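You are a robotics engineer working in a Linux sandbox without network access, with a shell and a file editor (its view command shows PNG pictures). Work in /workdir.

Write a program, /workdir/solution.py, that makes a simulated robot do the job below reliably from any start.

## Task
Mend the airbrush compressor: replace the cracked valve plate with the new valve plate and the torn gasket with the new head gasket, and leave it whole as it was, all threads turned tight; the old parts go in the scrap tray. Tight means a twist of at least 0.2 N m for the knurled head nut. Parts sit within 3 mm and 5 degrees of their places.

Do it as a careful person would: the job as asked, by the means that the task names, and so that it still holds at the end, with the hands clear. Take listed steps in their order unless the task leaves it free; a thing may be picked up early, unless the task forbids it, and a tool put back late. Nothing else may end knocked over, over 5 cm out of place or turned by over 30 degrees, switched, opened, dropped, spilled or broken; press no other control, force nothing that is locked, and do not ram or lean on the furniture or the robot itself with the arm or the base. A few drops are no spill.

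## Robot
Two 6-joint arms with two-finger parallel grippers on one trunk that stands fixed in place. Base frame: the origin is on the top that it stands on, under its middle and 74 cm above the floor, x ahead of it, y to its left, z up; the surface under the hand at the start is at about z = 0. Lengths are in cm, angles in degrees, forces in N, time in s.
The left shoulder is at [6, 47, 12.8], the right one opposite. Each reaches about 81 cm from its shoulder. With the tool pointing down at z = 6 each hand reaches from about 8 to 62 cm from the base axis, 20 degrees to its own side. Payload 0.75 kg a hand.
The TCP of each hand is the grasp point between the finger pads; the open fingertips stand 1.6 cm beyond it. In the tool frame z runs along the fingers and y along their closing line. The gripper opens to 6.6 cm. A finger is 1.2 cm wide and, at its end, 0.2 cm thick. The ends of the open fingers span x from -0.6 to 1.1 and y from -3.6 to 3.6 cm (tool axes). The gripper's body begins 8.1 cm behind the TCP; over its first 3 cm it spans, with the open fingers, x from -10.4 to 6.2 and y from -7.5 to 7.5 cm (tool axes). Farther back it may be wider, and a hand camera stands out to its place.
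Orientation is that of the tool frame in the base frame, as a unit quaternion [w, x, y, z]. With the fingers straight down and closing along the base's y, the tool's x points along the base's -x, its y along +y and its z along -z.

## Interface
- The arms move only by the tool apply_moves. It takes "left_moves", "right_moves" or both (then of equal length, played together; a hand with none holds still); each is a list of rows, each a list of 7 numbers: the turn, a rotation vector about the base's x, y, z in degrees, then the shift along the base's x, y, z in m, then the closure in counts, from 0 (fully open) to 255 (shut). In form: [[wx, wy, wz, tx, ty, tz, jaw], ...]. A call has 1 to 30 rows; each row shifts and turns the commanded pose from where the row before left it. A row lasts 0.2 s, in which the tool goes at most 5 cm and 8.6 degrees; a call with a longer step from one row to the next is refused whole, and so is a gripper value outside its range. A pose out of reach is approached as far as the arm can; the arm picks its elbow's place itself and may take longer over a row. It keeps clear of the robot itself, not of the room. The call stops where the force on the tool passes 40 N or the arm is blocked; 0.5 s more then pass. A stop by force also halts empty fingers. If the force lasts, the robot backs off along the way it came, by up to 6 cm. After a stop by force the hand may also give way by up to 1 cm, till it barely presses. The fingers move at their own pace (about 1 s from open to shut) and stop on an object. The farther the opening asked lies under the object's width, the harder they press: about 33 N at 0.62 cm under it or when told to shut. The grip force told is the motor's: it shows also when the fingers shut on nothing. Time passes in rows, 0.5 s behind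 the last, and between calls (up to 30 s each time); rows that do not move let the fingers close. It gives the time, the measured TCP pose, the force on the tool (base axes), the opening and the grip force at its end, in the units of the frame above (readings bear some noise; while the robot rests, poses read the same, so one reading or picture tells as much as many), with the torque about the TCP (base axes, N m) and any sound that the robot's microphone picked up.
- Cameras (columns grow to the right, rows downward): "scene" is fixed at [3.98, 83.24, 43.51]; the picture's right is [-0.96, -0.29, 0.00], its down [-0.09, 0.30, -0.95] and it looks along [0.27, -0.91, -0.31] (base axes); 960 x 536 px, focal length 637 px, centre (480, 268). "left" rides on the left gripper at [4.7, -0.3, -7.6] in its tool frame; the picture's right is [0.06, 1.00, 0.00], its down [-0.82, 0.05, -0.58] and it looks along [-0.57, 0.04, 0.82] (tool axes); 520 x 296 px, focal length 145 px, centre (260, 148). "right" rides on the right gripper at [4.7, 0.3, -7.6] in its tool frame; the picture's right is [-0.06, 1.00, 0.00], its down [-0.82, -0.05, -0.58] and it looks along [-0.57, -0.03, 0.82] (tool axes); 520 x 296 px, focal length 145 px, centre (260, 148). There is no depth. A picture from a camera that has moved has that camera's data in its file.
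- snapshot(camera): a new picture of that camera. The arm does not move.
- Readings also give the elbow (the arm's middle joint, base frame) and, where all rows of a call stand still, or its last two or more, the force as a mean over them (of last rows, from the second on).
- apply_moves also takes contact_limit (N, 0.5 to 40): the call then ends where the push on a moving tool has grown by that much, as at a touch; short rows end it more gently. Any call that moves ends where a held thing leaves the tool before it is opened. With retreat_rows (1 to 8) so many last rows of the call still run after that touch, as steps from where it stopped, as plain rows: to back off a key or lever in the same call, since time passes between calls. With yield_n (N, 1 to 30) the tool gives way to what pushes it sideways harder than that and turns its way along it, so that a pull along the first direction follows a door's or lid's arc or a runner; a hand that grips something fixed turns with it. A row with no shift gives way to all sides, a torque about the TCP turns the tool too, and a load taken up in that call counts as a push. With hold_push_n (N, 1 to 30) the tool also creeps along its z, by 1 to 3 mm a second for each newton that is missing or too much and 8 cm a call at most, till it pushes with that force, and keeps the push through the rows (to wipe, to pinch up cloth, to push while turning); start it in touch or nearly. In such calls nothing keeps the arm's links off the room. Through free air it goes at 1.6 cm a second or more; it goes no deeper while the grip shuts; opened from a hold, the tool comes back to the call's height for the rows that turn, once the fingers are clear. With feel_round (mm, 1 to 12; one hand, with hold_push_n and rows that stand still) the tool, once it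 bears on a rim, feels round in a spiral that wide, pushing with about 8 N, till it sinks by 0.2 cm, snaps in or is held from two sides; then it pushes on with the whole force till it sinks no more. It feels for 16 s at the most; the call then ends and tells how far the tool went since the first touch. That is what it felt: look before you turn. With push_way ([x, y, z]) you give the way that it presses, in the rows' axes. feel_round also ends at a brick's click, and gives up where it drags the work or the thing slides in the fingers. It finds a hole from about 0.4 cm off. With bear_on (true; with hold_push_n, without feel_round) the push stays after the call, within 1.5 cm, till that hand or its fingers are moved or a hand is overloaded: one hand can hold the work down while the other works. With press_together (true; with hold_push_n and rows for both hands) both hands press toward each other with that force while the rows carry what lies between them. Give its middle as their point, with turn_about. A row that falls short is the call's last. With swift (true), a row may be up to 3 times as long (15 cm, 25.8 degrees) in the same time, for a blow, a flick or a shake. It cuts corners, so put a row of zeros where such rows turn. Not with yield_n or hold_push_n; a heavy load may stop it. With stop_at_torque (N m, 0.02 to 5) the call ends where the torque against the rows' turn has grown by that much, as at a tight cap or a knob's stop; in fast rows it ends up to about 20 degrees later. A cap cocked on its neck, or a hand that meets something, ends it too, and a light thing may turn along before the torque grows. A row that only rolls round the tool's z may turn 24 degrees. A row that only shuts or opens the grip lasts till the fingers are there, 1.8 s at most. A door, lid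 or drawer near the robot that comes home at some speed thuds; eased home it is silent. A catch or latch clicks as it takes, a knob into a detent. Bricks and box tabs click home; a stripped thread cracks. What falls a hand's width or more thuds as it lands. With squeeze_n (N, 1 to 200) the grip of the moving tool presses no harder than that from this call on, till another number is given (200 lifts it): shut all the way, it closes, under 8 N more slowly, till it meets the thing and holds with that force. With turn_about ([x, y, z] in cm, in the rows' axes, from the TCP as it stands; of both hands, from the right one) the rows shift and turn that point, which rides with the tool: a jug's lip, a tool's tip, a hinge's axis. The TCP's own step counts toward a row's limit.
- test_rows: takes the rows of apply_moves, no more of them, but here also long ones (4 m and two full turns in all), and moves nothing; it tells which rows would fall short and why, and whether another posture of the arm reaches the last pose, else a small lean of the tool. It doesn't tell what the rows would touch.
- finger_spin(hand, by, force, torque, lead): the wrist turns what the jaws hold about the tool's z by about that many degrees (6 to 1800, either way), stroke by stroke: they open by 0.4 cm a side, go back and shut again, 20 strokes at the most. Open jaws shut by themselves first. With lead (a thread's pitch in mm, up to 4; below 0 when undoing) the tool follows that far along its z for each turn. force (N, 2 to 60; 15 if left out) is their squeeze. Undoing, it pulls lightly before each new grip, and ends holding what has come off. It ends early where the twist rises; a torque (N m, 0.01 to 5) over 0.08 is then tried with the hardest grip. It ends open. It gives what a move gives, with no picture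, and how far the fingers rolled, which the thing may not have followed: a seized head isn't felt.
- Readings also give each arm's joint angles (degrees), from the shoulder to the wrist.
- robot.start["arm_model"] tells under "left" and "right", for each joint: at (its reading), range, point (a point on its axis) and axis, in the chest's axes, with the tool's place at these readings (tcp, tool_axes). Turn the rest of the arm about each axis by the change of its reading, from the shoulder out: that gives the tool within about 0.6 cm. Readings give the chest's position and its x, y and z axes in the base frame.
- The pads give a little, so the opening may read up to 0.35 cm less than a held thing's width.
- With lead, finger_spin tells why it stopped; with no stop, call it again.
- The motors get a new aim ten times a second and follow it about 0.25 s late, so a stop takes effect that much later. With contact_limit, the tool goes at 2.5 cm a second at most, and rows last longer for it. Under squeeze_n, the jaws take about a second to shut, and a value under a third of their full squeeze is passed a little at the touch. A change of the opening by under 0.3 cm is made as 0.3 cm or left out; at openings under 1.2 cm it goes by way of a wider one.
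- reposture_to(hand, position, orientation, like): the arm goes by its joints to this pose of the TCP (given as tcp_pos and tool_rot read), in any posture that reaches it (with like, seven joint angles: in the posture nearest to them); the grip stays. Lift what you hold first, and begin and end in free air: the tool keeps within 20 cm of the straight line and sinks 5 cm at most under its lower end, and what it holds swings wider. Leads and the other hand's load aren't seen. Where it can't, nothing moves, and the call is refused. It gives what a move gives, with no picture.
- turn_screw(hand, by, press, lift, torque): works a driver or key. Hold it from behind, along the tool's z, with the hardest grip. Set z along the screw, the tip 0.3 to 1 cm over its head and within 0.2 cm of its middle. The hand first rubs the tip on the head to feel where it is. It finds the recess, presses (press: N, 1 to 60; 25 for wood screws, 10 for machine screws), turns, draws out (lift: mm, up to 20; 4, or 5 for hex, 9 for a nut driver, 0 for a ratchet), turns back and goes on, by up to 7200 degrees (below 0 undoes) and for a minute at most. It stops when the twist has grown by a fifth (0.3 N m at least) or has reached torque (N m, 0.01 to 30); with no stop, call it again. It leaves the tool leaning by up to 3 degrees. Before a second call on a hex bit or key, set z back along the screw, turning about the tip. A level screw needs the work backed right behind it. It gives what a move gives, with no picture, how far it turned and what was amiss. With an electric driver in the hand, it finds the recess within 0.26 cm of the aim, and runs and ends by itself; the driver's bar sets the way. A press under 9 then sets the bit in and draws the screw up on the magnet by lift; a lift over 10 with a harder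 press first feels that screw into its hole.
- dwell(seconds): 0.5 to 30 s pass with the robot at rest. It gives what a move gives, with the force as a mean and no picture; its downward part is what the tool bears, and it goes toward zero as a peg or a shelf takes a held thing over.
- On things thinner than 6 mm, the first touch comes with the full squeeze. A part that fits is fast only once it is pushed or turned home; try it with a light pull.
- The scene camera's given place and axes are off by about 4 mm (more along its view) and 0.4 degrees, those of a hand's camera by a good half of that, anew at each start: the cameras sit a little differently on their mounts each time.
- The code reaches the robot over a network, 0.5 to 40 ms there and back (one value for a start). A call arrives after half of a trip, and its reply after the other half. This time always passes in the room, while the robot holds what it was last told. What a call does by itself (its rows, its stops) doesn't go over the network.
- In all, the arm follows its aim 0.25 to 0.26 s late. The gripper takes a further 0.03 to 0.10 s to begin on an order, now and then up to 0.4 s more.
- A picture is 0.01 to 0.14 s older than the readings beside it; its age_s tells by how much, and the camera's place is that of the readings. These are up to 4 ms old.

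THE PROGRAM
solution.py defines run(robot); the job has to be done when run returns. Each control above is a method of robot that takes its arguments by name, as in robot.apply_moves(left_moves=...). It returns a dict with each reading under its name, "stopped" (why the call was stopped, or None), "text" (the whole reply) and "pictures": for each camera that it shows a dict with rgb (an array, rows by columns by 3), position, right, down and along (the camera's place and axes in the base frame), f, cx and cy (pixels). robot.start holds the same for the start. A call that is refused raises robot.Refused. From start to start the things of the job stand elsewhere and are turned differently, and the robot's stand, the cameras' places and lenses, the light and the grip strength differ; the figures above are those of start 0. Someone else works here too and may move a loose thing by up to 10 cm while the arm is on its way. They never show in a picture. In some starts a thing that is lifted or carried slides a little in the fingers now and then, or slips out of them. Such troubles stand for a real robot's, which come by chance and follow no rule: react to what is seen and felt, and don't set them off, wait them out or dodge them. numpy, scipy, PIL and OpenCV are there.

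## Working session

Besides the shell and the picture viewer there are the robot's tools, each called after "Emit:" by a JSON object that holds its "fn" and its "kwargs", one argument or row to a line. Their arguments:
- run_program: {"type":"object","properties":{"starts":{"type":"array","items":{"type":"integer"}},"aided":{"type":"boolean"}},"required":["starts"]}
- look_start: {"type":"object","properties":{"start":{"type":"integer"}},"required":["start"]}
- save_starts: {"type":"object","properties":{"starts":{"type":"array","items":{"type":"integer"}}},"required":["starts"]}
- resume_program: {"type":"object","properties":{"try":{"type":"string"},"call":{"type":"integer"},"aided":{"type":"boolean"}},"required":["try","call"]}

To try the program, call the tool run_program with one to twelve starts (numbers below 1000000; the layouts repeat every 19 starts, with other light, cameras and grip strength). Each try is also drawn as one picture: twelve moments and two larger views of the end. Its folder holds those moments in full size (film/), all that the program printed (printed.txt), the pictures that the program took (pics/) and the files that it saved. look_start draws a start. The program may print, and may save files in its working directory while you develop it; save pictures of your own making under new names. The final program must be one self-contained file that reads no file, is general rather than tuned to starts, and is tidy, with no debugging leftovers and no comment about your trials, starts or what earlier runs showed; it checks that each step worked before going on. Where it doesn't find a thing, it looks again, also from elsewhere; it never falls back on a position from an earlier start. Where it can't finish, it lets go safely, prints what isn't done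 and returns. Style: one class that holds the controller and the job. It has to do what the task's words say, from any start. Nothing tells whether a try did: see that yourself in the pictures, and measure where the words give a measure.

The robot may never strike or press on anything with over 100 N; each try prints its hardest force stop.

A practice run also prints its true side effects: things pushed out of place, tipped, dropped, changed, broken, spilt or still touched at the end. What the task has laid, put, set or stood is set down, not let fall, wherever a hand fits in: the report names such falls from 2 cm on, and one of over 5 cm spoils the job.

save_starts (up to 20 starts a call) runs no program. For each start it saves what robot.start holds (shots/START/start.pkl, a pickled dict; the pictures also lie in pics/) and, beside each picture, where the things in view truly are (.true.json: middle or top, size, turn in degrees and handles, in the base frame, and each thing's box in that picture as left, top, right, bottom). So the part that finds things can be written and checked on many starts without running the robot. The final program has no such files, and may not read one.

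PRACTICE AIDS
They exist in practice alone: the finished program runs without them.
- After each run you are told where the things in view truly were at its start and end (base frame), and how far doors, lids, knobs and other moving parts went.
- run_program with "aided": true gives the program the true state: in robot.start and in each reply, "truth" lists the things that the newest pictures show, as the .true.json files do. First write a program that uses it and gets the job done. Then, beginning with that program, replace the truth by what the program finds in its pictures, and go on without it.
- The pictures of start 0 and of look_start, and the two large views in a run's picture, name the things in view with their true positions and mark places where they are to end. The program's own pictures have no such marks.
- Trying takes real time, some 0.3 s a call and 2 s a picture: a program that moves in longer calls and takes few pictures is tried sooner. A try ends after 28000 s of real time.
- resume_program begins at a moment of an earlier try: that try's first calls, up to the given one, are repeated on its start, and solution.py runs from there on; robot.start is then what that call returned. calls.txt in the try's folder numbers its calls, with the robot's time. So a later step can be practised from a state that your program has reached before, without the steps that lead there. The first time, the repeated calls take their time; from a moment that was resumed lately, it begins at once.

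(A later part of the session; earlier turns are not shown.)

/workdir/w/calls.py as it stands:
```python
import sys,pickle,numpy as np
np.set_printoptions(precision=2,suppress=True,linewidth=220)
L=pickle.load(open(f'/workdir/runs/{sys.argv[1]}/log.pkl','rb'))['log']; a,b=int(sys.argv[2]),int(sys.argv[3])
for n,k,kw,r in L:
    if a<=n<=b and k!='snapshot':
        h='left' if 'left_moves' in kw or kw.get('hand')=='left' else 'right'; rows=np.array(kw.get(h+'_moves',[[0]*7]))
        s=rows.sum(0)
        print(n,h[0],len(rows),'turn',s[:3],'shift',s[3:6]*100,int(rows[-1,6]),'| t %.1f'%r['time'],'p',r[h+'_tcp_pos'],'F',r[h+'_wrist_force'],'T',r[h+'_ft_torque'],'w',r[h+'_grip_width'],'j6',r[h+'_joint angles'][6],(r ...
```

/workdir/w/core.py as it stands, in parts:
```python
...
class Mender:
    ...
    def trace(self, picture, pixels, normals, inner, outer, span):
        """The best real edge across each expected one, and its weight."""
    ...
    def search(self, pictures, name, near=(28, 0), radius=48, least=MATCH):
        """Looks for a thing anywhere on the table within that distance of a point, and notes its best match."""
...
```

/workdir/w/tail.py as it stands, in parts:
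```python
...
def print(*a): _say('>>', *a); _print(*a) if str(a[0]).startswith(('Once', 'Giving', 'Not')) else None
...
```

Emit:
{"fn": "run_program", "kwargs": {
  "starts": [61,70,80,89,99,108,76,77,82,85,92,94],
  "aided": true
}}

```text
start 61: the program ran to its end; ended at 1618 s after 1448 calls; force stops 0; side effects: none; picture: runs/032_start61/film.png
truly, at the start (base frame, cm): airbrush compressor middle [37.6, -6.1, 9.5], turned -96.0 degrees; valve plate middle [28.2, 21.4, 2.0], turned -103.0 degrees; head gasket middle [37.5, 19.3, 1.9], turned -103.0 degrees; cylinder head middle [39.1, -6.3, 14.2], turned -96.0 degrees; head cover middle [39.1, -6.3, 15.9], turned -96.0 degrees; knurled head nut middle [39.4, -3.2, 18.1], turned -96.0 degrees; knurled head nut middle [38.7, -9.4, 18.1], turned -96.0 degrees; cracked valve plate middle [39.1, -6.3, 12.2], turned -96.0 degrees; torn gasket middle [39.1, -6.3, 12.8], turned -96.0 degrees; scrap tray inside top [29.7, -32.2, 0.4], turned -94.0 degrees; scrap tray middle [29.7, -32.2, 1.3], turned -94.0 degrees; compressor leaflet middle [62.1, -4.2, 13.3], turned -89.0 degrees; spares board middle [32.9, 20.4, 0.8], turned -103.0 degrees
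truly, at the end (base frame, cm): airbrush compressor middle [37.5, -6.1, 9.5], turned -96.0 degrees; valve plate middle [38.9, -6.4, 12.2], turned -96.0 degrees; head gasket middle [38.9, -6.3, 12.8], turned -96.0 degrees; cylinder head middle [39.0, -6.3, 14.2], turned -97.0 degrees; head cover middle [38.9, -6.4, 15.9], turned -96.0 degrees; spacer sleeve middle [39.3, -3.2, 16.9], turned -102.0 degrees; spacer sleeve middle [38.6, -9.4, 16.9], turned -108.0 degrees; knurled head nut middle [39.3, -3.2, 18.1], turned -110.0 degrees; knurled head nut middle [38.7, -9.4, 18.1], turned 81.0 degrees; cracked valve plate middle [26.8, -32.0, 0.8], turned 86.0 degrees; torn gasket middle [33.2, -32.7, 0.7], turned 87.0 degrees; scrap tray inside top [30.6, -32.2, 0.4], turned -94.0 degrees; polishing cloth middle [33.8, -57.4, 1.7], its own corners [[34.7, -58.3, 0.1], [39.2, -48.8, 0.1], [36.4, -50.2, 3.4], [26.4, -70.6, 0.1]], 26% lying open; scrap tray middle [30.6, -32.2, 1.3], turned -94.0 degrees; spares board middle [32.7, 20.6, 0.8], turned -102.0 degrees
END 1448 1618.0 last step 16

start 70: the program ran to its end; ended at 1638 s after 1414 calls; force stops 0; side effects: none; picture: runs/032_start70/film.png
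truly, at the start (base frame, cm): airbrush compressor middle [36.9, -4.4, 9.5], turned -96.0 degrees; valve plate middle [27.8, 20.6, 2.0], turned -98.0 degrees; head gasket middle [37.3, 19.2, 1.9], turned -98.0 degrees; cylinder head middle [38.4, -4.6, 14.2], turned -96.0 degrees; head cover middle [38.4, -4.6, 15.9], turned -96.0 degrees; spacer sleeve middle [38.7, -1.5, 16.9], turned -96.0 degrees; spacer sleeve middle [38.1, -7.7, 16.9], turned -96.0 degrees; knurled head nut middle [38.7, -1.5, 18.1], turned -96.0 degrees; knurled head nut middle [38.1, -7.7, 18.1], turned -96.0 degrees; cracked valve plate middle [38.4, -4.6, 12.2], turned -96.0 degrees; torn gasket middle [38.4, -4.6, 12.8], turned -96.0 degrees; scrap tray inside top [34.1, -32.4, 0.4], turned -104.0 degrees; scrap tray middle [34.1, -32.4, 1.3], turned -104.0 degrees; spares board middle [32.5, 19.9, 0.8], turned -98.0 degrees; compressor leaflet middle [60.6, -6.6, 13.3], turned -94.0 degrees
truly, at the end (base frame, cm): airbrush compressor middle [36.9, -4.5, 9.5], turned -96.0 degrees; valve plate middle [38.3, -4.7, 12.2], turned -95.0 degrees; head gasket middle [38.3, -4.7, 12.8], turned -95.0 degrees; cylinder head middle [38.3, -4.7, 14.2], turned -95.0 degrees; head cover middle [38.3, -4.7, 15.9], turned -95.0 degrees; spacer sleeve middle [38.7, -1.5, 16.9], turned -104.0 degrees; spacer sleeve middle [38.0, -7.8, 16.9], turned -66.0 degrees; knurled head nut middle [38.7, -1.5, 18.1], turned -72.0 degrees; knurled head nut middle [38.1, -7.7, 18.1], turned 44.0 degrees; cracked valve plate middle [30.3, -31.2, 0.8], turned 76.0 degrees; torn gasket middle [36.5, -33.2, 0.7], turned 75.0 degrees; scrap tray inside top [33.4, -32.2, 0.4], turned -104.0 degrees; polishing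 cloth middle [33.8, -57.4, 1.7], its own corners [[34.7, -58.3, 0.1], [39.2, -48.8, 0.1], [36.4, -50.2, 3.4], [26.4, -70.6, 0.1]], 26% lying open; scrap tray middle [33.4, -32.2, 1.3], turned -104.0 degrees; spares board middle [32.4, 20.1, 0.8], turned -98.0 degrees
Once more: the first nut has slipped out of the fingers.
END 1414 1637.7 last step 16

start 80: the program ran to its end; ended at 1534 s after 1352 calls; force stops 0; side effects: none; picture: runs/032_start80/film.png
truly, at the start (base frame, cm): airbrush compressor middle [37.6, -6.1, 9.5], turned -96.0 degrees; valve plate middle [28.2, 21.4, 2.0], turned -103.0 degrees; head gasket middle [37.5, 19.3, 1.9], turned -103.0 degrees; cylinder head middle [39.1, -6.3, 14.2], turned -96.0 degrees; head cover middle [39.1, -6.3, 15.9], turned -96.0 degrees; spacer sleeve middle [39.4, -3.2, 16.9], turned -96.0 degrees; spacer sleeve middle [38.7, -9.4, 16.9], turned -96.0 degrees; knurled head nut middle [39.4, -3.2, 18.1], turned -96.0 degrees; knurled head nut middle [38.7, -9.4, 18.1], turned -96.0 degrees; cracked valve plate middle [39.1, -6.3, 12.2], turned -96.0 degrees; torn gasket middle [39.1, -6.3, 12.8], turned -96.0 degrees; scrap tray inside top [29.7, -32.2, 0.4], turned -94.0 degrees; scrap tray middle [29.7, -32.2, 1.3], turned -94.0 degrees; spares board middle [32.9, 20.3, 0.8], turned -103.0 degrees; compressor leaflet middle [62.1, -4.2, 13.3], turned -89.0 degrees
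truly, at the end (base frame, cm): airbrush compressor middle [37.5, -6.2, 9.5], turned -96.0 degrees; valve plate middle [38.9, -6.4, 12.2], turned -96.0 degrees; head gasket middle [39.0, -6.4, 12.8], turned -96.0 degrees; cylinder head middle [39.0, -6.4, 14.2], turned -96.0 degrees; head cover middle [38.9, -6.4, 15.9], turned -96.0 degrees; spacer sleeve middle [39.3, -3.3, 16.9], turned -106.0 degrees; spacer sleeve middle [38.7, -9.5, 16.9], turned -64.0 degrees; knurled head nut middle [39.4, -3.2, 18.1], turned -89.0 degrees; knurled head nut middle [38.7, -9.4, 18.1], turned -157.0 degrees; cracked valve plate middle [32.6, -32.5, 0.8], turned -94.0 degrees; torn gasket middle [26.0, -31.9, 0.7], turned -94.0 degrees; scrap tray inside top [29.1, -32.1, 0.4], turned -94.0 degrees; polishing cloth middle [33.8, -57.4, 1.7], its own corners [[34.6, -58.3, 0.1], [39.1, -48.9, 0.1], [36.4, -50.2, 3.4], [26.4, -70.6, 0.1]], 26% lying open; scrap tray middle [29.1, -32.1, 1.3], turned -94.0 degrees; spares board middle [32.7, 20.5, 0.8], turned -102.0 degrees
END 1352 1533.6 last step 16

start 89: the program ran to its end; ended at 1598 s after 1391 calls; force stops 0; side effects: none; picture: runs/032_start89/film.png
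truly, at the start (base frame, cm): airbrush compressor middle [36.9, -4.5, 9.5], turned -96.0 degrees; valve plate middle [27.8, 20.5, 2.0], turned -98.0 degrees; head gasket middle [37.3, 19.2, 1.9], turned -98.0 degrees; cylinder head middle [38.4, -4.6, 14.2], turned -96.0 degrees; head cover middle [38.4, -4.6, 15.9], turned -96.0 degrees; spacer sleeve middle [38.7, -1.5, 16.9], turned -96.0 degrees; spacer sleeve middle [38.1, -7.7, 16.9], turned -96.0 degrees; knurled head nut middle [38.7, -1.5, 18.1], turned -96.0 degrees; knurled head nut middle [38.1, -7.7, 18.1], turned -96.0 degrees; cracked valve plate middle [38.4, -4.6, 12.2], turned -96.0 degrees; torn gasket middle [38.4, -4.6, 12.8], turned -96.0 degrees; scrap tray inside top [34.1, -32.4, 0.4], turned -105.0 degrees; scrap tray middle [34.1, -32.4, 1.3], turned -105.0 degrees; compressor leaflet middle [60.6, -6.7, 13.3], turned -94.0 degrees; spares board middle [32.5, 19.9, 0.8], turned -98.0 degrees
truly, at the end (base frame, cm): airbrush compressor middle [36.8, -4.5, 9.5], turned -96.0 degrees; valve plate middle [38.3, -4.7, 12.2], turned -95.0 degrees; head gasket middle [38.3, -4.7, 12.8], turned -95.0 degrees; cylinder head middle [38.3, -4.7, 14.2], turned -95.0 degrees; head cover middle [38.3, -4.7, 15.9], turned -95.0 degrees; spacer sleeve middle [38.6, -1.5, 16.9], turned -103.0 degrees; spacer sleeve middle [38.0, -7.8, 16.9], turned -61.0 degrees; knurled head nut middle [38.6, -1.5, 18.1], turned -103.0 degrees; knurled head nut middle [38.0, -7.7, 18.1], turned -125.0 degrees; cracked valve plate middle [31.2, -31.7, 0.8], turned 75.0 degrees; torn gasket middle [37.1, -33.7, 0.7], turned 74.0 degrees; scrap tray inside top [34.4, -32.5, 0.4], turned -105.0 degrees; polishing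 cloth middle [33.8, -57.4, 1.7], its own corners [[34.6, -58.3, 0.1], [39.1, -48.9, 0.1], [36.4, -50.2, 3.4], [26.4, -70.6, 0.1]], 26% lying open; scrap tray middle [34.4, -32.5, 1.3], turned -105.0 degrees; spares board middle [32.4, 20.0, 0.8], turned -98.0 degrees
Once more: the first nut has slipped out of the fingers.
END 1391 1598.0 last step 16

start 99: the program ran to its end; ended at 1623 s after 1432 calls; force stops 0; side effects: none; picture: runs/032_start99/film.png
truly, at the start (base frame, cm): airbrush compressor middle [37.6, -6.1, 9.5], turned -96.0 degrees; valve plate middle [28.2, 21.4, 2.0], turned -103.0 degrees; head gasket middle [37.5, 19.3, 1.9], turned -103.0 degrees; cylinder head middle [39.1, -6.3, 14.2], turned -96.0 degrees; head cover middle [39.1, -6.3, 15.9], turned -96.0 degrees; spacer sleeve middle [39.4, -3.2, 16.9], turned -96.0 degrees; spacer sleeve middle [38.7, -9.4, 16.9], turned -96.0 degrees; knurled head nut middle [39.4, -3.2, 18.1], turned -96.0 degrees; knurled head nut middle [38.7, -9.4, 18.1], turned -96.0 degrees; cracked valve plate middle [39.1, -6.3, 12.2], turned -96.0 degrees; torn gasket middle [39.1, -6.3, 12.8], turned -96.0 degrees; scrap tray inside top [29.7, -32.2, 0.4], turned -94.0 degrees; scrap tray middle [29.7, -32.2, 1.3], turned -94.0 degrees; spares board middle [32.9, 20.4, 0.8], turned -103.0 degrees
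truly, at the end (base frame, cm): airbrush compressor middle [37.5, -6.1, 9.5], turned -96.0 degrees; valve plate middle [39.0, -6.4, 12.2], turned -97.0 degrees; head gasket middle [39.1, -6.2, 12.8], turned -96.0 degrees; cylinder head middle [39.0, -6.4, 14.2], turned -96.0 degrees; head cover middle [39.0, -6.3, 15.9], turned -95.0 degrees; spacer sleeve middle [39.3, -3.2, 16.9], turned -104.0 degrees; spacer sleeve middle [38.7, -9.5, 16.9], turned -31.0 degrees; knurled head nut middle [39.3, -3.2, 18.1], turned -115.0 degrees; knurled head nut middle [38.7, -9.4, 18.1], turned -132.0 degrees; cracked valve plate middle [26.0, -32.2, 0.8], turned 86.0 degrees; torn gasket middle [32.8, -32.4, 0.7], turned 86.0 degrees; scrap tray inside top [29.6, -32.1, 0.4], turned -94.0 degrees; polishing cloth middle [33.8, -57.4, 1.7], its own corners [[34.7, -58.3, 0.1], [39.2, -48.8, 0.1], [36.4, -50.2, 3.4], [26.4, -70.6, 0.1]], 26% lying open; scrap tray middle [29.6, -32.1, 1.3], turned -94.0 degrees; spares board middle [32.6, 20.5, 0.8], turned -103.0 degrees
END 1432 1622.7 last step 16

start 108: the program ran to its end; ended at 1583 s after 1375 calls; force stops 0; side effects: none; picture: runs/032_start108/film.png
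truly, at the start (base frame, cm): airbrush compressor middle [36.9, -4.4, 9.5], turned -96.0 degrees; valve plate middle [27.8, 20.6, 2.0], turned -98.0 degrees; head gasket middle [37.3, 19.2, 1.9], turned -98.0 degrees; cylinder head middle [38.4, -4.6, 14.2], turned -96.0 degrees; head cover middle [38.4, -4.6, 15.9], turned -96.0 degrees; spacer sleeve middle [38.7, -1.5, 16.9], turned -96.0 degrees; spacer sleeve middle [38.1, -7.7, 16.9], turned -96.0 degrees; knurled head nut middle [38.7, -1.5, 18.1], turned -96.0 degrees; knurled head nut middle [38.1, -7.7, 18.1], turned -96.0 degrees; cracked valve plate middle [38.4, -4.6, 12.2], turned -96.0 degrees; torn gasket middle [38.4, -4.6, 12.8], turned -96.0 degrees; scrap tray inside top [34.1, -32.4, 0.4], turned -104.0 degrees; scrap tray middle [34.1, -32.4, 1.3], turned -104.0 degrees; spares board middle [32.5, 19.9, 0.8], turned -98.0 degrees; compressor leaflet middle [60.6, -6.6, 13.3], turned -94.0 degrees
truly, at the end (base frame, cm): airbrush compressor middle [36.9, -4.5, 9.5], turned -96.0 degrees; valve plate middle [38.3, -4.7, 12.2], turned -95.0 degrees; head gasket middle [38.3, -4.7, 12.8], turned -96.0 degrees; cylinder head middle [38.3, -4.7, 14.2], turned -95.0 degrees; head cover middle [38.3, -4.7, 15.9], turned -95.0 degrees; spacer sleeve middle [38.7, -1.5, 16.9], turned -102.0 degrees; spacer sleeve middle [38.0, -7.8, 16.9], turned -62.0 degrees; knurled head nut middle [38.7, -1.5, 18.1], turned -87.0 degrees; knurled head nut middle [38.1, -7.7, 18.1], turned -100.0 degrees; cracked valve plate middle [31.1, -31.3, 0.8], turned 76.0 degrees; torn gasket middle [37.1, -33.2, 0.7], turned 75.0 degrees; scrap tray inside top [34.1, -32.4, 0.4], turned -105.0 degrees; polishing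 cloth middle [33.8, -57.4, 1.7], its own corners [[34.7, -58.3, 0.1], [39.2, -48.8, 0.1], [36.4, -50.2, 3.4], [26.4, -70.6, 0.1]], 26% lying open; scrap tray middle [34.1, -32.4, 1.3], turned -105.0 degrees; spares board middle [32.4, 20.0, 0.8], turned -98.0 degrees
END 1375 1582.8 last step 16

start 76: the program ran to its end; ended at 1512 s after 1317 calls; force stops 0; side effects: none; picture: runs/032_start76/film.png
truly, at the start (base frame, cm): airbrush compressor middle [27.9, 3.1, 9.5], turned -106.0 degrees; valve plate middle [28.7, 28.0, 2.0], turned -94.0 degrees; head gasket middle [38.3, 27.3, 1.9], turned -94.0 degrees; cylinder head middle [29.3, 2.7, 14.2], turned -106.0 degrees; head cover middle [29.3, 2.7, 15.9], turned -106.0 degrees; spacer sleeve middle [30.2, 5.6, 16.9], turned -106.0 degrees; spacer sleeve middle [28.5, -0.3, 16.9], turned -106.0 degrees; knurled head nut middle [30.2, 5.6, 18.1], turned -106.0 degrees; knurled head nut middle [28.5, -0.3, 18.1], turned -106.0 degrees; cracked valve plate middle [29.3, 2.7, 12.2], turned -106.0 degrees; torn gasket middle [29.3, 2.7, 12.8], turned -106.0 degrees; scrap tray inside top [35.2, -29.5, 0.4], turned -111.0 degrees; spares board middle [33.5, 27.6, 0.8], turned -94.0 degrees; scrap tray middle [35.2, -29.5, 1.3], turned -111.0 degrees
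truly, at the end (base frame, cm): airbrush compressor middle [27.9, 3.1, 9.5], turned -106.0 degrees; valve plate middle [29.3, 2.6, 12.2], turned -107.0 degrees; head gasket middle [29.3, 2.7, 12.8], turned -107.0 degrees; cylinder head middle [29.3, 2.8, 14.2], turned -106.0 degrees; head cover middle [29.3, 2.8, 15.9], turned -107.0 degrees; spacer sleeve middle [30.2, 5.7, 16.9], turned -106.0 degrees; spacer sleeve middle [28.4, -0.4, 16.9], turned -69.0 degrees; knurled head nut middle [30.2, 5.6, 18.1], turned 168.0 degrees; knurled head nut middle [28.5, -0.3, 18.1], turned 175.0 degrees; cracked valve plate middle [31.8, -28.0, 0.8], turned 70.0 degrees; torn gasket middle [37.9, -30.5, 0.7], turned 69.0 degrees; scrap tray inside top [34.8, -29.4, 0.4], turned -111.0 degrees; polishing cloth middle [33.8, -52.4, 1.7], its own corners [[34.7, -53.3, 0.1], [39.2, -43.8, 0.1], [36.4, -45.2, 3.4], [26.4, -65.6, 0.1]], 26% lying open; scrap tray middle [34.8, -29.4, 1.3], turned -111.0 degrees; spares board middle [33.3, 27.8, 0.8], turned -94.0 degrees
END 1317 1512.5 last step 16

start 77: the program ran to its end; ended at 1593 s after 1433 calls; force stops 0; side effects: none; picture: runs/032_start77/film.png
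truly, at the start (base frame, cm): airbrush compressor middle [22.2, -2.4, 9.5], turned -121.0 degrees; valve plate middle [28.2, 26.9, 2.0], turned -80.0 degrees; head gasket middle [37.6, 28.5, 1.9], turned -80.0 degrees; cylinder head middle [23.5, -3.1, 14.2], turned -121.0 degrees; head cover middle [23.5, -3.1, 15.9], turned -121.0 degrees; spacer sleeve middle [25.0, -0.5, 16.9], turned -121.0 degrees; spacer sleeve middle [21.9, -5.8, 16.9], turned -121.0 degrees; knurled head nut middle [25.0, -0.5, 18.1], turned -121.0 degrees; knurled head nut middle [21.9, -5.8, 18.1], turned -121.0 degrees; cracked valve plate middle [23.5, -3.1, 12.2], turned -121.0 degrees; torn gasket middle [23.5, -3.1, 12.8], turned -121.0 degrees; scrap tray inside top [33.6, -28.1, 0.4], turned -87.0 degrees; scrap tray middle [33.6, -28.1, 1.3], turned -87.0 degrees; spares board middle [32.9, 27.7, 0.8], turned -80.0 degrees; compressor leaflet middle [63.0, -2.9, 13.3], turned -90.0 degrees
truly, at the end (base frame, cm): airbrush compressor middle [22.1, -2.3, 9.5], turned -121.0 degrees; valve plate middle [23.4, -3.0, 12.2], turned -121.0 degrees; head gasket middle [23.4, -3.0, 12.8], turned -121.0 degrees; cylinder head middle [23.3, -3.2, 14.2], turned -120.0 degrees; head cover middle [23.4, -3.2, 15.9], turned -121.0 degrees; spacer sleeve middle [25.0, -0.5, 16.9], turned -85.0 degrees; spacer sleeve middle [21.8, -5.8, 16.9], turned -174.0 degrees; knurled head nut middle [25.0, -0.4, 18.1], turned 180.0 degrees; knurled head nut middle [21.8, -5.8, 18.1], turned 179.0 degrees; cracked valve plate middle [36.6, -28.1, 0.8], turned -88.0 degrees; torn gasket middle [30.2, -28.6, 0.7], turned -88.0 degrees; scrap tray inside top [33.6, -28.1, 0.4], turned -87.0 degrees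; polishing cloth middle [33.8, -52.4, 1.7], its own corners [[34.7, -53.3, 0.1], [39.2, -43.8, 0.1], [36.4, -45.2, 3.4], [26.4, -65.6, 0.1]], 26% lying open; scrap tray middle [33.6, -28.1, 1.3], turned -87.0 degrees; spares board middle [32.6, 27.8, 0.8], turned -80.0 degrees
Once more: the cylinder head has slipped out of the fingers.
Once more: the valve plate has moved.
Once more: the valve plate sticks on the studs.
END 1433 1593.0 last step 16

start 82: the program ran to its end; ended at 1541 s after 1374 calls; force stops 0; side effects: none; picture: runs/032_start82/film.png
truly, at the start (base frame, cm): airbrush compressor middle [28.6, -2.9, 9.5], turned -78.0 degrees; valve plate middle [24.0, 23.1, 2.0], turned -91.0 degrees; head gasket middle [33.6, 22.9, 1.9], turned -91.0 degrees; cylinder head middle [30.1, -2.6, 14.2], turned -78.0 degrees; head cover middle [30.1, -2.6, 15.9], turned -78.0 degrees; spacer sleeve middle [29.5, 0.4, 16.9], turned -78.0 degrees; spacer sleeve middle [30.7, -5.7, 16.9], turned -78.0 degrees; knurled head nut middle [29.5, 0.4, 18.1], turned -78.0 degrees; knurled head nut middle [30.7, -5.7, 18.1], turned -78.0 degrees; cracked valve plate middle [30.1, -2.6, 12.2], turned -78.0 degrees; torn gasket middle [30.1, -2.6, 12.8], turned -78.0 degrees; scrap tray inside top [28.4, -33.1, 0.4], turned -81.0 degrees; scrap tray middle [28.4, -33.1, 1.3], turned -81.0 degrees; spares board middle [28.8, 23.0, 0.8], turned -91.0 degrees; compressor leaflet middle [57.6, -4.5, 13.3], turned -91.0 degrees
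truly, at the end (base frame, cm): airbrush compressor middle [28.6, -2.9, 9.5], turned -78.0 degrees; valve plate middle [30.0, -2.6, 12.2], turned -78.0 degrees; head gasket middle [30.0, -2.5, 12.8], turned -78.0 degrees; cylinder head middle [30.0, -2.7, 14.2], turned -78.0 degrees; head cover middle [30.1, -2.7, 15.9], turned -78.0 degrees; spacer sleeve middle [29.4, 0.5, 16.9], turned -83.0 degrees; spacer sleeve middle [30.7, -5.7, 16.9], turned -78.0 degrees; knurled head nut middle [29.5, 0.4, 18.1], turned -94.0 degrees; knurled head nut middle [30.7, -5.7, 18.1], turned 17.0 degrees; cracked valve plate middle [24.6, -33.7, 0.8], turned 98.0 degrees; torn gasket middle [31.3, -32.8, 0.7], turned 99.0 degrees; scrap tray inside top [28.2, -33.1, 0.4], turned -81.0 degrees; scrap tray middle [28.2, -33.1, 1.3], turned -81.0 degrees; polishing cloth middle [28.8, -57.4, 1.7], its own corners [[29.7, -58.3, 0.1], [34.2, -48.8, 0.1], [31.4, -50.2, 3.4], [21.4, -70.6, 0.1]], 26% lying open; spares board middle [28.6, 23.1, 0.8], turned -91.0 degrees
END 1374 1541.2 last step 16

start 85: the program ran to its end; ended at 1587 s after 1409 calls; force stops 0; side effects: none; picture: runs/032_start85/film.png
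truly, at the start (base frame, cm): airbrush compressor middle [26.3, 4.9, 9.5], turned -63.0 degrees; valve plate middle [29.1, 30.1, 2.0], turned -91.0 degrees; head gasket middle [38.7, 29.9, 1.9], turned -91.0 degrees; cylinder head middle [27.7, 5.6, 14.2], turned -63.0 degrees; head cover middle [27.7, 5.6, 15.9], turned -63.0 degrees; spacer sleeve middle [26.3, 8.4, 16.9], turned -63.0 degrees; knurled head nut middle [26.3, 8.4, 18.1], turned -63.0 degrees; knurled head nut middle [29.1, 2.9, 18.1], turned -63.0 degrees; cracked valve plate middle [27.7, 5.6, 12.2], turned -63.0 degrees; torn gasket middle [27.7, 5.6, 12.8], turned -63.0 degrees; scrap tray inside top [33.8, -24.6, 0.4], turned -79.0 degrees; polishing cloth middle [33.8, -47.4, 1.7], its own corners [[34.6, -48.3, 0.1], [39.1, -38.9, 0.1], [36.4, -40.2, 3.4], [26.4, -60.6, 0.1]], 26% lying open; spares board middle [33.9, 30.0, 0.8], turned -91.0 degrees; scrap tray middle [33.8, -24.6, 1.3], turned -79.0 degrees; folded t-shirt middle [14.1, -75.3, 3.1], turned -89.0 degrees; folded t-shirt middle [14.9, -74.8, 1.0], turned -91.0 degrees
truly, at the end (base frame, cm): airbrush compressor middle [26.3, 4.9, 9.5], turned -63.0 degrees; valve plate middle [27.6, 5.6, 12.2], turned -62.0 degrees; head gasket middle [27.7, 5.7, 12.8], turned -62.0 degrees; cylinder head middle [27.7, 5.7, 14.2], turned -63.0 degrees; head cover middle [27.7, 5.7, 15.9], turned -64.0 degrees; spacer sleeve middle [26.3, 8.4, 16.9], turned -64.0 degrees; knurled head nut middle [26.3, 8.4, 18.1], turned 62.0 degrees; knurled head nut middle [29.1, 2.9, 18.1], turned -175.0 degrees; cracked valve plate middle [29.4, -25.8, 0.8], turned 101.0 degrees; torn gasket middle [36.0, -24.3, 0.7], turned 101.0 degrees;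 scrap tray inside top [33.1, -24.7, 0.4], turned -79.0 degrees; polishing cloth middle [33.8, -47.4, 1.7], its own corners [[34.6, -48.3, 0.1], [39.1, -38.9, 0.1], [36.4, -40.2, 3.4], [26.4, -60.6, 0.1]], 26% lying open; spares board middle [33.6, 30.1, 0.8], turned -91.0 degrees; scrap tray middle [33.1, -24.7, 1.3], turned -79.0 degrees; folded t-shirt middle [14.1, -75.3, 3.1], turned -89.0 degrees; folded t-shirt middle [14.9, -74.8, 1.0], turned -91.0 degrees
Once more: the head cover has slipped out of the fingers.
END 1409 1587.4 last step 16

start 92: the program ran to its end; ended at 1564 s after 1383 calls; force stops 0; side effects: none; picture: runs/032_start92/film.png
truly, at the start (base frame, cm): airbrush compressor middle [24.1, 1.4, 9.5], turned -127.0 degrees; valve plate middle [23.7, 27.3, 2.0], turned -96.0 degrees; head gasket middle [33.2, 26.3, 1.9], turned -96.0 degrees; cylinder head middle [25.3, 0.4, 14.2], turned -127.0 degrees; head cover middle [25.3, 0.4, 15.9], turned -127.0 degrees; spacer sleeve middle [27.2, 2.9, 16.9], turned -127.0 degrees; spacer sleeve middle [23.5, -2.0, 16.9], turned -127.0 degrees; knurled head nut middle [27.2, 2.9, 18.1], turned -127.0 degrees; knurled head nut middle [23.5, -2.0, 18.1], turned -127.0 degrees; cracked valve plate middle [25.3, 0.4, 12.2], turned -127.0 degrees; torn gasket middle [25.3, 0.4, 12.8], turned -127.0 degrees; scrap tray inside top [29.9, -30.4, 0.4], turned -116.0 degrees; scrap tray middle [29.9, -30.4, 1.3], turned -116.0 degrees; spares board middle [28.4, 26.8, 0.8], turned -96.0 degrees; compressor leaflet middle [55.7, -0.5, 13.3], turned -89.0 degrees
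truly, at the end (base frame, cm): airbrush compressor middle [24.1, 1.4, 9.5], turned -127.0 degrees; valve plate middle [25.3, 0.6, 12.2], turned -127.0 degrees; head gasket middle [25.3, 0.6, 12.8], turned -127.0 degrees; cylinder head middle [25.3, 0.6, 14.2], turned -127.0 degrees; head cover middle [25.3, 0.6, 15.9], turned -127.0 degrees; spacer sleeve middle [27.2, 3.0, 16.9], turned -132.0 degrees; spacer sleeve middle [23.4, -2.1, 16.9], turned 138.0 degrees; knurled head nut middle [27.2, 2.9, 18.1], turned -175.0 degrees; knurled head nut middle [23.5, -2.0, 18.1], turned 150.0 degrees; cracked valve plate middle [32.6, -32.1, 0.8], turned -116.0 degrees; torn gasket middle [26.6, -29.2, 0.7], turned -115.0 degrees; scrap tray inside top [29.5, -30.3, 0.4], turned -116.0 degrees; polishing cloth middle [28.8, -52.4, 1.7], its own corners [[29.6, -53.3, 0.1], [34.1, -43.9, 0.1], [31.4, -45.2, 3.4], [21.4, -65.6, 0.1]], 26% lying open; scrap tray middle [29.5, -30.3, 1.3], turned -116.0 degrees; spares board middle [28.2, 27.0, 0.8], turned -96.0 degrees
END 1383 1563.8 last step 16

start 94: the program ran to its end; ended at 1629 s after 1439 calls; force stops 0; side effects: none; picture: runs/032_start94/film.png
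truly, at the start (base frame, cm): airbrush compressor middle [27.0, 7.5, 9.5], turned -98.0 degrees; valve plate middle [29.4, 32.2, 2.0], turned -88.0 degrees; head gasket middle [39.0, 32.6, 1.9], turned -88.0 degrees; cylinder head middle [28.5, 7.3, 14.2], turned -98.0 degrees; head cover middle [28.5, 7.3, 15.9], turned -98.0 degrees; spacer sleeve middle [28.1, 4.2, 16.9], turned -98.0 degrees; knurled head nut middle [28.9, 10.3, 18.1], turned -98.0 degrees; knurled head nut middle [28.1, 4.2, 18.1], turned -98.0 degrees; cracked valve plate middle [28.5, 7.3, 12.2], turned -98.0 degrees; torn gasket middle [28.5, 7.3, 12.8], turned -98.0 degrees; scrap tray inside top [31.3, -24.2, 0.4], turned -118.0 degrees; polishing cloth middle [33.8, -47.4, 1.7], its own corners [[34.6, -48.3, 0.1], [39.1, -38.9, 0.1], [36.4, -40.2, 3.4], [26.4, -60.6, 0.1]], 26% lying open; spares board middle [34.2, 32.4, 0.8], turned -88.0 degrees; scrap tray middle [31.3, -24.2, 1.3], turned -118.0 degrees; folded t-shirt middle [14.1, -75.3, 3.1], turned -89.0 degrees; folded t-shirt middle [14.9, -74.8, 1.0], turned -91.0 degrees
truly, at the end (base frame, cm): airbrush compressor middle [27.0, 7.5, 9.5], turned -98.0 degrees; valve plate middle [28.4, 7.4, 12.2], turned -98.0 degrees; head gasket middle [28.4, 7.4, 12.8], turned -98.0 degrees; cylinder head middle [28.4, 7.4, 14.2], turned -98.0 degrees; head cover middle [28.4, 7.4, 15.9], turned -98.0 degrees; spacer sleeve middle [28.0, 4.2, 16.9], turned -85.0 degrees; knurled head nut middle [28.9, 10.4, 18.1], turned -171.0 degrees; knurled head nut middle [28.1, 4.2, 18.1], turned -10.0 degrees; cracked valve plate middle [27.2, -22.6, 0.8], turned 62.0 degrees; torn gasket middle [32.8, -25.6, 0.7], turned 62.0 degrees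; scrap tray inside top [30.6, -23.9, 0.4], turned -119.0 degrees; polishing cloth middle [33.8, -47.4, 1.7], its own corners [[34.6, -48.3, 0.1], [39.1, -38.9, 0.1], [36.4, -40.2, 3.4], [26.4, -60.6, 0.1]], 26% lying open; spares board middle [33.9, 32.5, 0.8], turned -88.0 degrees; scrap tray middle [30.6, -23.9, 1.3], turned -119.0 degrees; folded t-shirt middle [14.1, -75.3, 3.1], turned -89.0 degrees; folded t-shirt middle [14.9, -74.8, 1.0], turned -91.0 degrees
END 1439 1629.5 last step 16
```

```bash
cd /workdir/w; cmp core.py core_032.py && echo same; for d in ../runs/032_*; do echo "== $d"; grep -B1 -A3 "^STEP 16\|^>> Done: screw the second" $d/trace.txt >/dev/null; awk '/stroke/{l=$0} /Done: screw/{n=split(l,a," "); for(i=1;i<=n;i++) if(a[i]=="friction") printf "   friction %s wound %s last %s %s %s\n", a[i+1], a[i+3], a[n-2], a[n-1], a[n]}' $d/trace.txt; done
```

```text
same
== ../runs/032_start108
   friction 0.08 wound 2163 last 0.36/2.41 0.39/2.41 0.43/2.41
   friction 0.08 wound 2217 last 0.37/2.30 0.43/2.30 0.44/2.30
== ../runs/032_start61
   friction 0.08 wound 2182 last 0.36/2.34 0.41/2.34 0.41/2.34
   friction 0.08 wound 2350 last 0.38/2.32 0.40/2.32 0.44/2.32
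== ../runs/032_start70
   friction 0.08 wound 2193 last 0.35/2.35 0.38/2.35 0.42/2.35
   friction 0.08 wound 2433 last 0.33/2.32 0.41/2.32 0.41/2.32
== ../runs/032_start76
   friction 0.08 wound 2244 last 0.36/2.33 0.43/2.33 0.45/2.33
   friction 0.08 wound 2226 last 0.37/2.31 0.40/2.31 0.41/2.31
== ../runs/032_start77
   friction 0.08 wound 2226 last 0.38/2.30 0.40/2.30 0.39/2.30
   friction 0.08 wound 2226 last 0.38/2.30 0.40/2.30 0.43/2.30
== ../runs/032_start80
   friction 0.08 wound 2163 last 0.36/2.34 0.38/2.34 0.38/2.34
   friction 0.08 wound 2226 last 0.34/2.33 0.39/2.33 0.39/2.33
== ../runs/032_start82
   friction 0.09 wound 2188 last 0.33/2.31 0.42/2.31 0.47/2.31
   friction 0.10 wound 2244 last 0.38/2.34 0.44/2.34 0.45/2.34
== ../runs/032_start85
   friction 0.08 wound 2212 last 2212 0.45/2.32 0.47/2.32
   friction 0.09 wound 2180 last 0.38/2.32 0.43/2.32 0.45/2.32
== ../runs/032_start89
   friction 0.08 wound 2178 last 0.32/2.34 0.37/2.34 0.40/2.34
   friction 0.08 wound 2242 last 0.35/2.31 0.39/2.31 0.44/2.31
== ../runs/032_start92
   friction 0.08 wound 2223 last 0.38/2.31 0.38/2.31 0.40/2.31
   friction 0.08 wound 2256 last 0.35/2.31 0.43/2.31 0.47/2.31
== ../runs/032_start94
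   friction 0.08 wound 2178 last 0.38/2.31 0.40/2.31 0.41/2.31
   friction 0.08 wound 2418 last 0.37/2.31 0.43/2.31 0.43/2.31
== ../runs/032_start99
   friction 0.08 wound 2187 last 0.36/2.32 0.37/2.32 0.44/2.32
   friction 0.08 wound 2158 last 0.35/2.32 0.41/2.32 0.39/2.32
```

```bash
cd /workdir/w; for s in 70 89; do echo == $s; grep -m1 -B8 -A10 "Once more" ../runs/032_start$s/trace.txt | cut -c1-180; done; echo == 77;  grep -m1 -B14 -A4 "sticks" ../runs/032_start77/trace.txt | cut -c1-190
```

```text
== 70
  search 912 first nut False 0.67 4  
  lower 919 calls 7 until 2.20 got 2.24 miss [0.   0.02] [ 0.01 -0.31  0.03] F [-0.1, 1.2, 2.7]
  sight 920 first nut table True 0.69 4 chg [ 0.03 -0.02  0.04  0.01  0.01 -0.  ] ERR [-0.13  0.19  0.02] true [22.7, -16.4, 0.7] yaw -71.0 tilt 0
  search 920 first nut False 0.69 4  
  lower 925 calls 5 until -0.00 got 0.01 miss [-0.01 -0.02] [ 0.03 -0.28  0.08] F [-0.2, 0.3, 2.7]
  lower 925 calls 0 until 0.13 got 0.01 miss [-0.01 -0.02] [ 0.03 -0.28  0.08] F [-0.2, 0.3, 2.7]
  shut 926 first nut 2.49 32.5
REPLY 930 stopped in row 2 (right hand): the held thing left the tool; the commanded pose is now the measured one []
>> Once more: the first nut has slipped out of the fingers.
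  travel 932 right [ 21.52 -18.02  26.     0.     0.     0.  ] miss [-0.13 -0.28 -0.07] [-0.14 -0.22  0.14]
  travel 934 right [ 21.52 -18.02  26.     0.     0.   120.  ] miss [-0.1  -0.22 -0.07] [-0.02 -0.21 -0.33]
  travel 937 right [  21.52  -18.02   26.      0.      0.   -120.  ] miss [-0.09 -0.23 -0.04] [-0.05 -0.27  0.49]
  travel 939 right [ 21.56 -18.07  14.     0.     0.     0.  ] miss [-0.07 -0.06 11.9 ] [ 0.24 -0.39 -0.67]
  travel 941 right [ 21.56 -18.07  14.     0.     0.    70.  ] miss [-0.05 -0.01 11.88] [ 0.26 -0.33 -0.07]
  travel 943 right [ 21.56 -18.07  14.     0.     0.   -70.  ] miss [-0.06 -0.06 11.87] [ 0.15 -0.41  0.38]
  identify 944 first nut True 0.53 guess [ 22.51 -16.31   0.  ] table tilt 0 axis 0 ERR [-0.12  0.09 -0.05] true [22.7, -16.4, 0.7] yaw -70.0 tilt 0
STEP 15 screw the first nut tight call 944 time 1096.6
 route first nut fit right fit lean 12 to [38.23 -1.23 18.1 ] 55 tip 0 cpu 0.0
  travel 945 right [ 22.38 -16.6    7.34  10.56  -5.69   0.  ] miss [0.04 0.25 0.53] [ 0.64 -0.37  0.22]
== 89
  search 909 first nut False 0.66 4  
  lower 916 calls 7 until 2.20 got 2.16 miss [0.01 0.  ] [ 0.02 -0.15  0.31] F [-0.8, 1.6, 3.1]
  sight 917 first nut table True 0.7 4 chg [ 0.09 -0.01  0.02  0.    0.01 -0.  ] ERR [-0.01  0.22  0.07] true [22.3, -16.5, 0.7] yaw -74.0 tilt 0
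  search 917 first nut False 0.68 4  
  lower 922 calls 5 until -0.00 got 0.02 miss [-0.06 -0.03] [-0.17  0.03  0.19] F [-0.3, 0.9, 2.3]
  lower 922 calls 0 until 0.14 got 0.02 miss [-0.06 -0.03] [-0.17  0.03  0.19] F [-0.3, 0.9, 2.3]
  shut 923 first nut 2.5 32.8
REPLY 927 stopped in row 2 (right hand): the held thing left the tool; the commanded pose is now the measured one []
>> Once more: the first nut has slipped out of the fingers.
  travel 929 right [ 21.19 -18.08  26.     0.     0.     0.  ] miss [-0.12 -0.26 -0.1 ] [ 0.03 -0.2  -0.12]
  travel 931 right [ 21.19 -18.08  26.     0.     0.   120.  ] miss [-0.1  -0.21 -0.12] [-0.01 -0.15 -0.49]
  travel 934 right [  21.19  -18.08   26.      0.      0.   -120.  ] miss [-0.06 -0.18 -0.09] [-0.04 -0.21  0.54]
  travel 936 right [ 21.04 -17.93  14.     0.     0.     0.  ] miss [ 0.17 -0.08 11.77] [ 0.47 -0.47 -0.98]
  travel 938 right [ 21.04 -17.93  14.     0.     0.    70.  ] miss [ 0.12 -0.18 11.75] [ 0.27 -0.28 -0.78]
  travel 940 right [ 21.04 -17.93  14.     0.     0.   -70.  ] miss [ 0.08 -0.04 11.67] [ 0.5  -0.26  0.45]
  identify 941 first nut True 0.54 guess [ 21.96 -16.16   0.  ] table tilt 0 axis 0 ERR [-0.21  0.13 -0.05] true [22.2, -16.4, 0.7] yaw -77.0 tilt 0
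STEP 15 screw the first nut tight call 941 time 1077.4
 route first nut fit right fit lean 12 to [38.25 -1.23 18.1 ] 55 tip 0 cpu 0.0
  travel 942 right [ 21.76 -16.52   7.34  10.66  -5.51   0.  ] miss [0.19 0.14 0.48] [ 0.68 -0.46 -0.03]
== 77
  sight 554 valve plate left True 0.73 1 chg [ 0.01  0.02 -0.07  0.39  1.27  0.77] ERR [ 0.97 -0.63  0.11] true [28.2, 26.8, 3.8] yaw -80.0 tilt 1
  travel 555 left [ 23.32  -3.28  22.52  -7.66   5.26 -51.1 ] miss [0.23 0.37 0.13] [-0.02 -0.15  0.5 ]
  sight 556 valve plate left True 0.73 1 chg [-0.01  0.01  0.02  0.01 -0.97 -0.2 ] ERR [-0.18 -0.18 -0.05] true [23.9, -2.6, 21.5] yaw -120.0 tilt 1
  sight 556 compressor  True 0.69 1 chg [-0.04  0.21  0.    0.    0.   -0.3 ] off [ 0.47  0.14 -0.66]
  lower 562 calls 6 until 8.20 got 7.88 miss [-0.06 -0.07] [ 0.44  0.16 -0.74] F [2.1, -7.5, 3.2]
  sight 563 valve plate left True 0.72 1 chg [-0.01 -0.01 -0.02 -0.11 -0.03  0.01] ERR [-0.1  -0.1  -0.04] true [23.5, -3.1, 20.1] yaw -121.0 tilt 1
  sight 563 compressor  True 0.72 1 chg [-0.    0.03  0.    0.    0.   -0.03] off [ 0.47  0.17 -0.69]
  lower 564 calls 1 until 7.65 got 7.68 miss [ 0.02 -0.12] [ 0.36  0.13 -0.59] F [3.0, -7.4, 3.5]
  sight 565 valve plate left True 0.72 1 chg [-0.01 -0.03  0.02 -0.11  0.11 -0.05] ERR [-0.04 -0.15 -0.01] true [23.5, -3.1, 19.9] yaw -121.0 tilt 1
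  sight 565 compressor  True 0.75 1 chg [ 0.    0.01  0.    0.    0.   -0.02] off [ 0.47  0.18 -0.71]
  settle 569 calls 4 [ 0.01 -0.08] [-0.03 -0.01] dz -0.78
  lower 571 calls 2 until 6.50 got 6.40 miss [-0.09 -0.03] [ 1.38  0.74 -0.5 ] F [6.6, -15.1, 3.0]
  sight 572 valve plate left True 0.7 4 chg [-0.07  0.04  0.02 -0.08 -0.5   0.04] ERR [ 0.03 -0.02  0.02] true [23.4, -3.1, 18.6] yaw -121.0 tilt 2
  lower 588 calls 16 until -1.00 got 0.52 miss [ 0.04 -0.09] [-1.49 -0.32 -0.57] F [-0.2, -4.5, -6.2]
>> Once more: the valve plate sticks on the studs.
  lift 601 calls 13 True [-0.07  0.28  8.8 ] F [-3.7, 8.1, -5.3]
 route valve plate park left park lean 8 to [18. 17.  0.] -123 tip 0 cpu 0.0
  travel 602 left [ 18.09  17.18   5.08  -6.56   4.4  -55.13] miss [ 0.1  -0.37  0.44] [-0.42 -0.44  0.04]
  sight 603 valve plate left True 0.77 1 chg [ 0.22 -0.03 -0.36  0.27  6.33  0.55] ERR [ 0.28 -0.96  0.28] true [17.5, 17.8, 3.7] yaw -120.0 tilt 5
```

```bash
cd /workdir/w; python3 calls.py 032_start70 925 931 | cut -c1-175; python3 calls.py 032_start89 922 928 | cut -c1-175; python3 calls.py 032_start77 578 596 | cut -c1-150; cat ../runs/032_start77/printed.txt | tail -8 | cut -c1-400
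```

```text
925 r 2 turn [0. 0. 0.] shift [ 0.02  0.   -0.15] 93 | t 1061.2 p [22.64, -16.86, 1.83] F [-0.2, 0.3, 2.7] T [-0.09, 0.09, -0.08] w 4.18 j6 -0.9  
926 r 1 turn [0. 0. 0.] shift [0. 0. 0.] 255 | t 1062.2 p [22.63, -16.86, 1.81] F [-1.4, 1.0, 5.9] T [-0.14, -0.01, -0.05] w 2.49 j6 -0.9  
927 r 2 turn [0. 0. 0.] shift [0.  0.  0.7] 255 | t 1063.1 p [22.45, -17.17, 1.82] F [-0.4, 1.9, -2.9] T [0.07, -0.08, -0.03] w 2.49 j6 -1.1  
928 r 2 turn [0. 0. 0.] shift [0.12 0.22 0.7 ] 255 | t 1064.1 p [22.37, -17.28, 2.19] F [-1.8, -0.5, -5.5] T [0.08, -0.04, -0.02] w 2.49 j6 -1.1  
929 r 2 turn [ 1.03 -0.58  0.  ] shift [0.17 0.3  0.7 ] 255 | t 1065.0 p [22.52, -16.97, 2.87] F [-0.4, -0.6, -3.8] T [0.0, -0.06, -0.01] w 2.49 j6 -1.4  
930 r 2 turn [0. 0. 0.] shift [0.07 0.08 0.7 ] 255 | t 1066.8 p [22.61, -16.82, 3.57] F [-0.5, 0.5, -0.9] T [0.07, -0.01, 0.01] w 0.0 j6 -1.4 stopped in row 2 (right hand): th
931 r 1 turn [0. 0. 0.] shift [0. 0. 0.] 212 | t 1067.8 p [22.59, -16.86, 3.57] F [-1.1, -1.2, -1.0] T [0.06, -0.03, 0.04] w 1.1 j6 -1.4  
922 r 2 turn [0. 0. 0.] shift [ 0.17 -0.1  -0.15] 93 | t 1042.5 p [22.21, -17.06, 1.84] F [-0.3, 0.9, 2.3] T [-0.13, 0.02, -0.05] w 4.19 j6 -1.4  
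923 r 1 turn [0. 0. 0.] shift [0. 0. 0.] 255 | t 1043.7 p [22.19, -17.09, 1.81] F [-0.7, -0.9, 5.4] T [-0.11, 0.0, -0.03] w 2.5 j6 -1.4  
924 r 2 turn [0. 0. 0.] shift [0.  0.  0.7] 255 | t 1044.6 p [22.04, -17.4, 1.84] F [0.8, 1.8, -3.1] T [0.12, -0.05, -0.04] w 2.5 j6 -1.4  
925 r 2 turn [0. 0. 0.] shift [0.1  0.22 0.7 ] 255 | t 1045.5 p [21.98, -17.5, 2.15] F [-0.7, -1.0, -5.7] T [0.08, -0.04, -0.03] w 2.5 j6 -1.4  
926 r 2 turn [ 1.04 -0.57  0.  ] shift [0.14 0.29 0.7 ] 255 | t 1046.4 p [22.08, -17.21, 2.86] F [-0.5, 0.0, -4.3] T [-0.11, 0.01, -0.03] w 2.5 j6 -1.4  
927 r 2 turn [0. 0. 0.] shift [0.07 0.09 0.7 ] 255 | t 1048.0 p [22.17, -17.1, 3.63] F [-0.3, 0.0, -0.6] T [0.05, -0.06, -0.01] w 0.0 j6 -1.4 stopped in row 2 (right hand): th
928 r 1 turn [0. 0. 0.] shift [0. 0. 0.] 212 | t 1049.0 p [22.15, -17.13, 3.63] F [-0.2, -0.9, 0.3] T [0.07, 0.01, 0.02] w 1.09 j6 -1.4  
578 l 2 turn [0. 0. 0.] shift [ 0.   0.  -0.7] 255 | t 682.6 p [23.78, -2.14, 16.36] F [7.1, -14.4, 3.5] T [0.08, 0.08, 0.21] w 4.91 j6 -55.6  
579 l 2 turn [0. 0. 0.] shift [ 0.    0.01 -0.7 ] 255 | t 683.5 p [23.78, -2.12, 15.67] F [7.5, -16.3, 2.7] T [0.02, 0.07, 0.19] w 4.91 j6 -55.8  
580 l 2 turn [0. 0. 0.] shift [ 0.    0.01 -0.7 ] 255 | t 684.4 p [23.81, -2.15, 15.04] F [6.2, -15.6, 3.5] T [0.01, 0.03, 0.17] w 4.91 j6 -56.0  
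581 l 2 turn [0. 0. 0.] shift [-0.01  0.03 -0.68] 255 | t 685.4 p [23.81, -2.16, 14.49] F [6.0, -16.7, 2.8] T [0.0, 0.06, 0.26] w 4.91 j6 -56.2  
582 l 2 turn [0. 0. 0.] shift [-0.02  0.03 -0.43] 255 | t 686.3 p [23.81, -2.17, 14.22] F [5.7, -16.0, 3.3] T [0.0, 0.03, 0.25] w 4.91 j6 -56.5  
583 l 2 turn [0. 0. 0.] shift [-0.02  0.04 -0.31] 255 | t 687.2 p [23.81, -2.15, 14.08] F [6.8, -17.8, 4.9] T [0.23, -0.01, 0.22] w 4.91 j6 -56.5  
584 l 2 turn [ 1.27  0.1  -0.11] shift [-0.02  0.03 -0.25] 255 | t 688.1 p [23.8, -2.15, 14.11] F [-0.5, -1.7, -4.7] T [-0.28, -0.11, 0.27] w 4.91 j6 
585 l 2 turn [0. 0. 0.] shift [-0.01  0.03 -0.26] 255 | t 689.0 p [23.8, -2.15, 14.11] F [5.3, -14.5, 3.5] T [-0.05, 0.12, 0.22] w 4.91 j6 -56.2  
586 l 2 turn [0. 0. 0.] shift [-0.01  0.03 -0.26] 255 | t 690.0 p [23.8, -2.15, 14.05] F [6.7, -15.2, 6.7] T [0.15, 0.08, 0.15] w 4.91 j6 -56.2  
587 l 2 turn [0. 0. 0.] shift [-0.01  0.03 -0.24] 255 | t 690.9 p [23.8, -2.15, 14.04] F [5.2, -15.7, 9.1] T [0.23, 0.06, 0.18] w 4.91 j6 -56.2  
588 l 1 turn [0. 0. 0.] shift [0.   0.   1.11] 255 | t 691.6 p [23.77, -2.09, 14.15] F [-0.2, -4.5, -6.2] T [-0.24, -0.16, 0.33] w 4.91 j6 -56.1  
589 l 2 turn [0. 0. 0.] shift [0.  0.  0.7] 255 | t 692.6 p [23.67, -2.03, 14.53] F [-0.7, -3.8, -9.5] T [-0.35, -0.14, 0.32] w 4.91 j6 -55.9  
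590 l 2 turn [0. 0. 0.] shift [ 0.02 -0.01  0.7 ] 255 | t 693.5 p [23.59, -2.0, 15.11] F [-2.1, -1.1, -10.5] T [-0.24, -0.23, 0.25] w 4.91 j6 -55.9  
591 l 2 turn [0. 0. 0.] shift [ 0.05 -0.03  0.7 ] 255 | t 694.4 p [23.68, -2.02, 15.97] F [-0.3, -0.8, -10.0] T [-0.29, -0.17, 0.2] w 4.91 j6 -55.8  
592 l 2 turn [0. 0. 0.] shift [ 0.02 -0.02  0.7 ] 255 | t 695.3 p [23.69, -2.0, 16.58] F [-1.1, -0.3, -9.5] T [-0.27, -0.25, 0.15] w 4.91 j6 -55.7  
593 l 2 turn [0. 0. 0.] shift [ 0.02 -0.03  0.7 ] 255 | t 696.2 p [23.74, -2.03, 17.29] F [-1.3, 2.3, -9.4] T [-0.28, -0.14, 0.07] w 4.91 j6 -55.5  
594 l 2 turn [0. 0. 0.] shift [ 0.01 -0.02  0.7 ] 255 | t 697.2 p [23.75, -2.01, 17.94] F [-2.7, 3.1, -9.4] T [-0.25, -0.15, 0.06] w 4.91 j6 -55.4  
595 l 2 turn [0. 0. 0.] shift [ 0.01 -0.03  0.7 ] 255 | t 698.1 p [23.76, -2.01, 18.68] F [-3.3, 4.6, -9.1] T [-0.19, -0.14, 0.03] w 4.91 j6 -55.1  
596 l 2 turn [-1.17  0.01  0.08] shift [ 0.01 -0.04  0.7 ] 255 | t 699.0 p [23.76, -2.01, 18.85] F [0.1, 1.1, -7.4] T [-0.18, -0.07, -0.05] w 4.91 j6 
Once more: the cylinder head has slipped out of the fingers.
Once more: the valve plate has moved.
Once more: the valve plate sticks on the studs.
END 1433 1593.0 last step 16
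```

```bash
cd /workdir/w; cat > gs.py <<'E'
import sys,glob,re,numpy as np
np.set_printoptions(precision=2,suppress=True,linewidth=200)
for pat in sys.argv[1:]:
    table=[];studs=[];probes=0;fits=0
    for f in sorted(glob.glob(f'/workdir/runs/{pat}/trace.txt')):
        leg=None
        for l in open(f):
            if l.startswith(' route') and 'NONE' not in l: w=l.split(); leg=w[w.index('lean')-1]; name=' '.join(w[1:3]); fits+=leg=='fit'
            m=re.search(r'until -1.00 got (-?[\d.]+)',l)
            if m and leg=='park': table.append(float(m[1]))
            if m and leg=='fit': studs.append(float(m[1]))
    print(pat,'set down',len(table),np.percentile(table,[0,5,50,95,100]),'on studs',len(studs),np.percentile(studs,[0,5,50,95,100]))
E
python3 gs.py '025*' '030*' '032*'
```

```text
025* set down 46 [-0.13 -0.11  0.05  0.4   0.46] on studs 31 [-0.57 -0.12  0.    0.12  0.16]
030* set down 90 [-0.3  -0.22  0.02  0.31  0.91] on studs 83 [-0.54 -0.08  0.    0.25  0.36]
032* set down 89 [-0.37 -0.11  0.01  0.28  0.57] on studs 97 [-0.14 -0.07  0.03  0.17  0.52]
```

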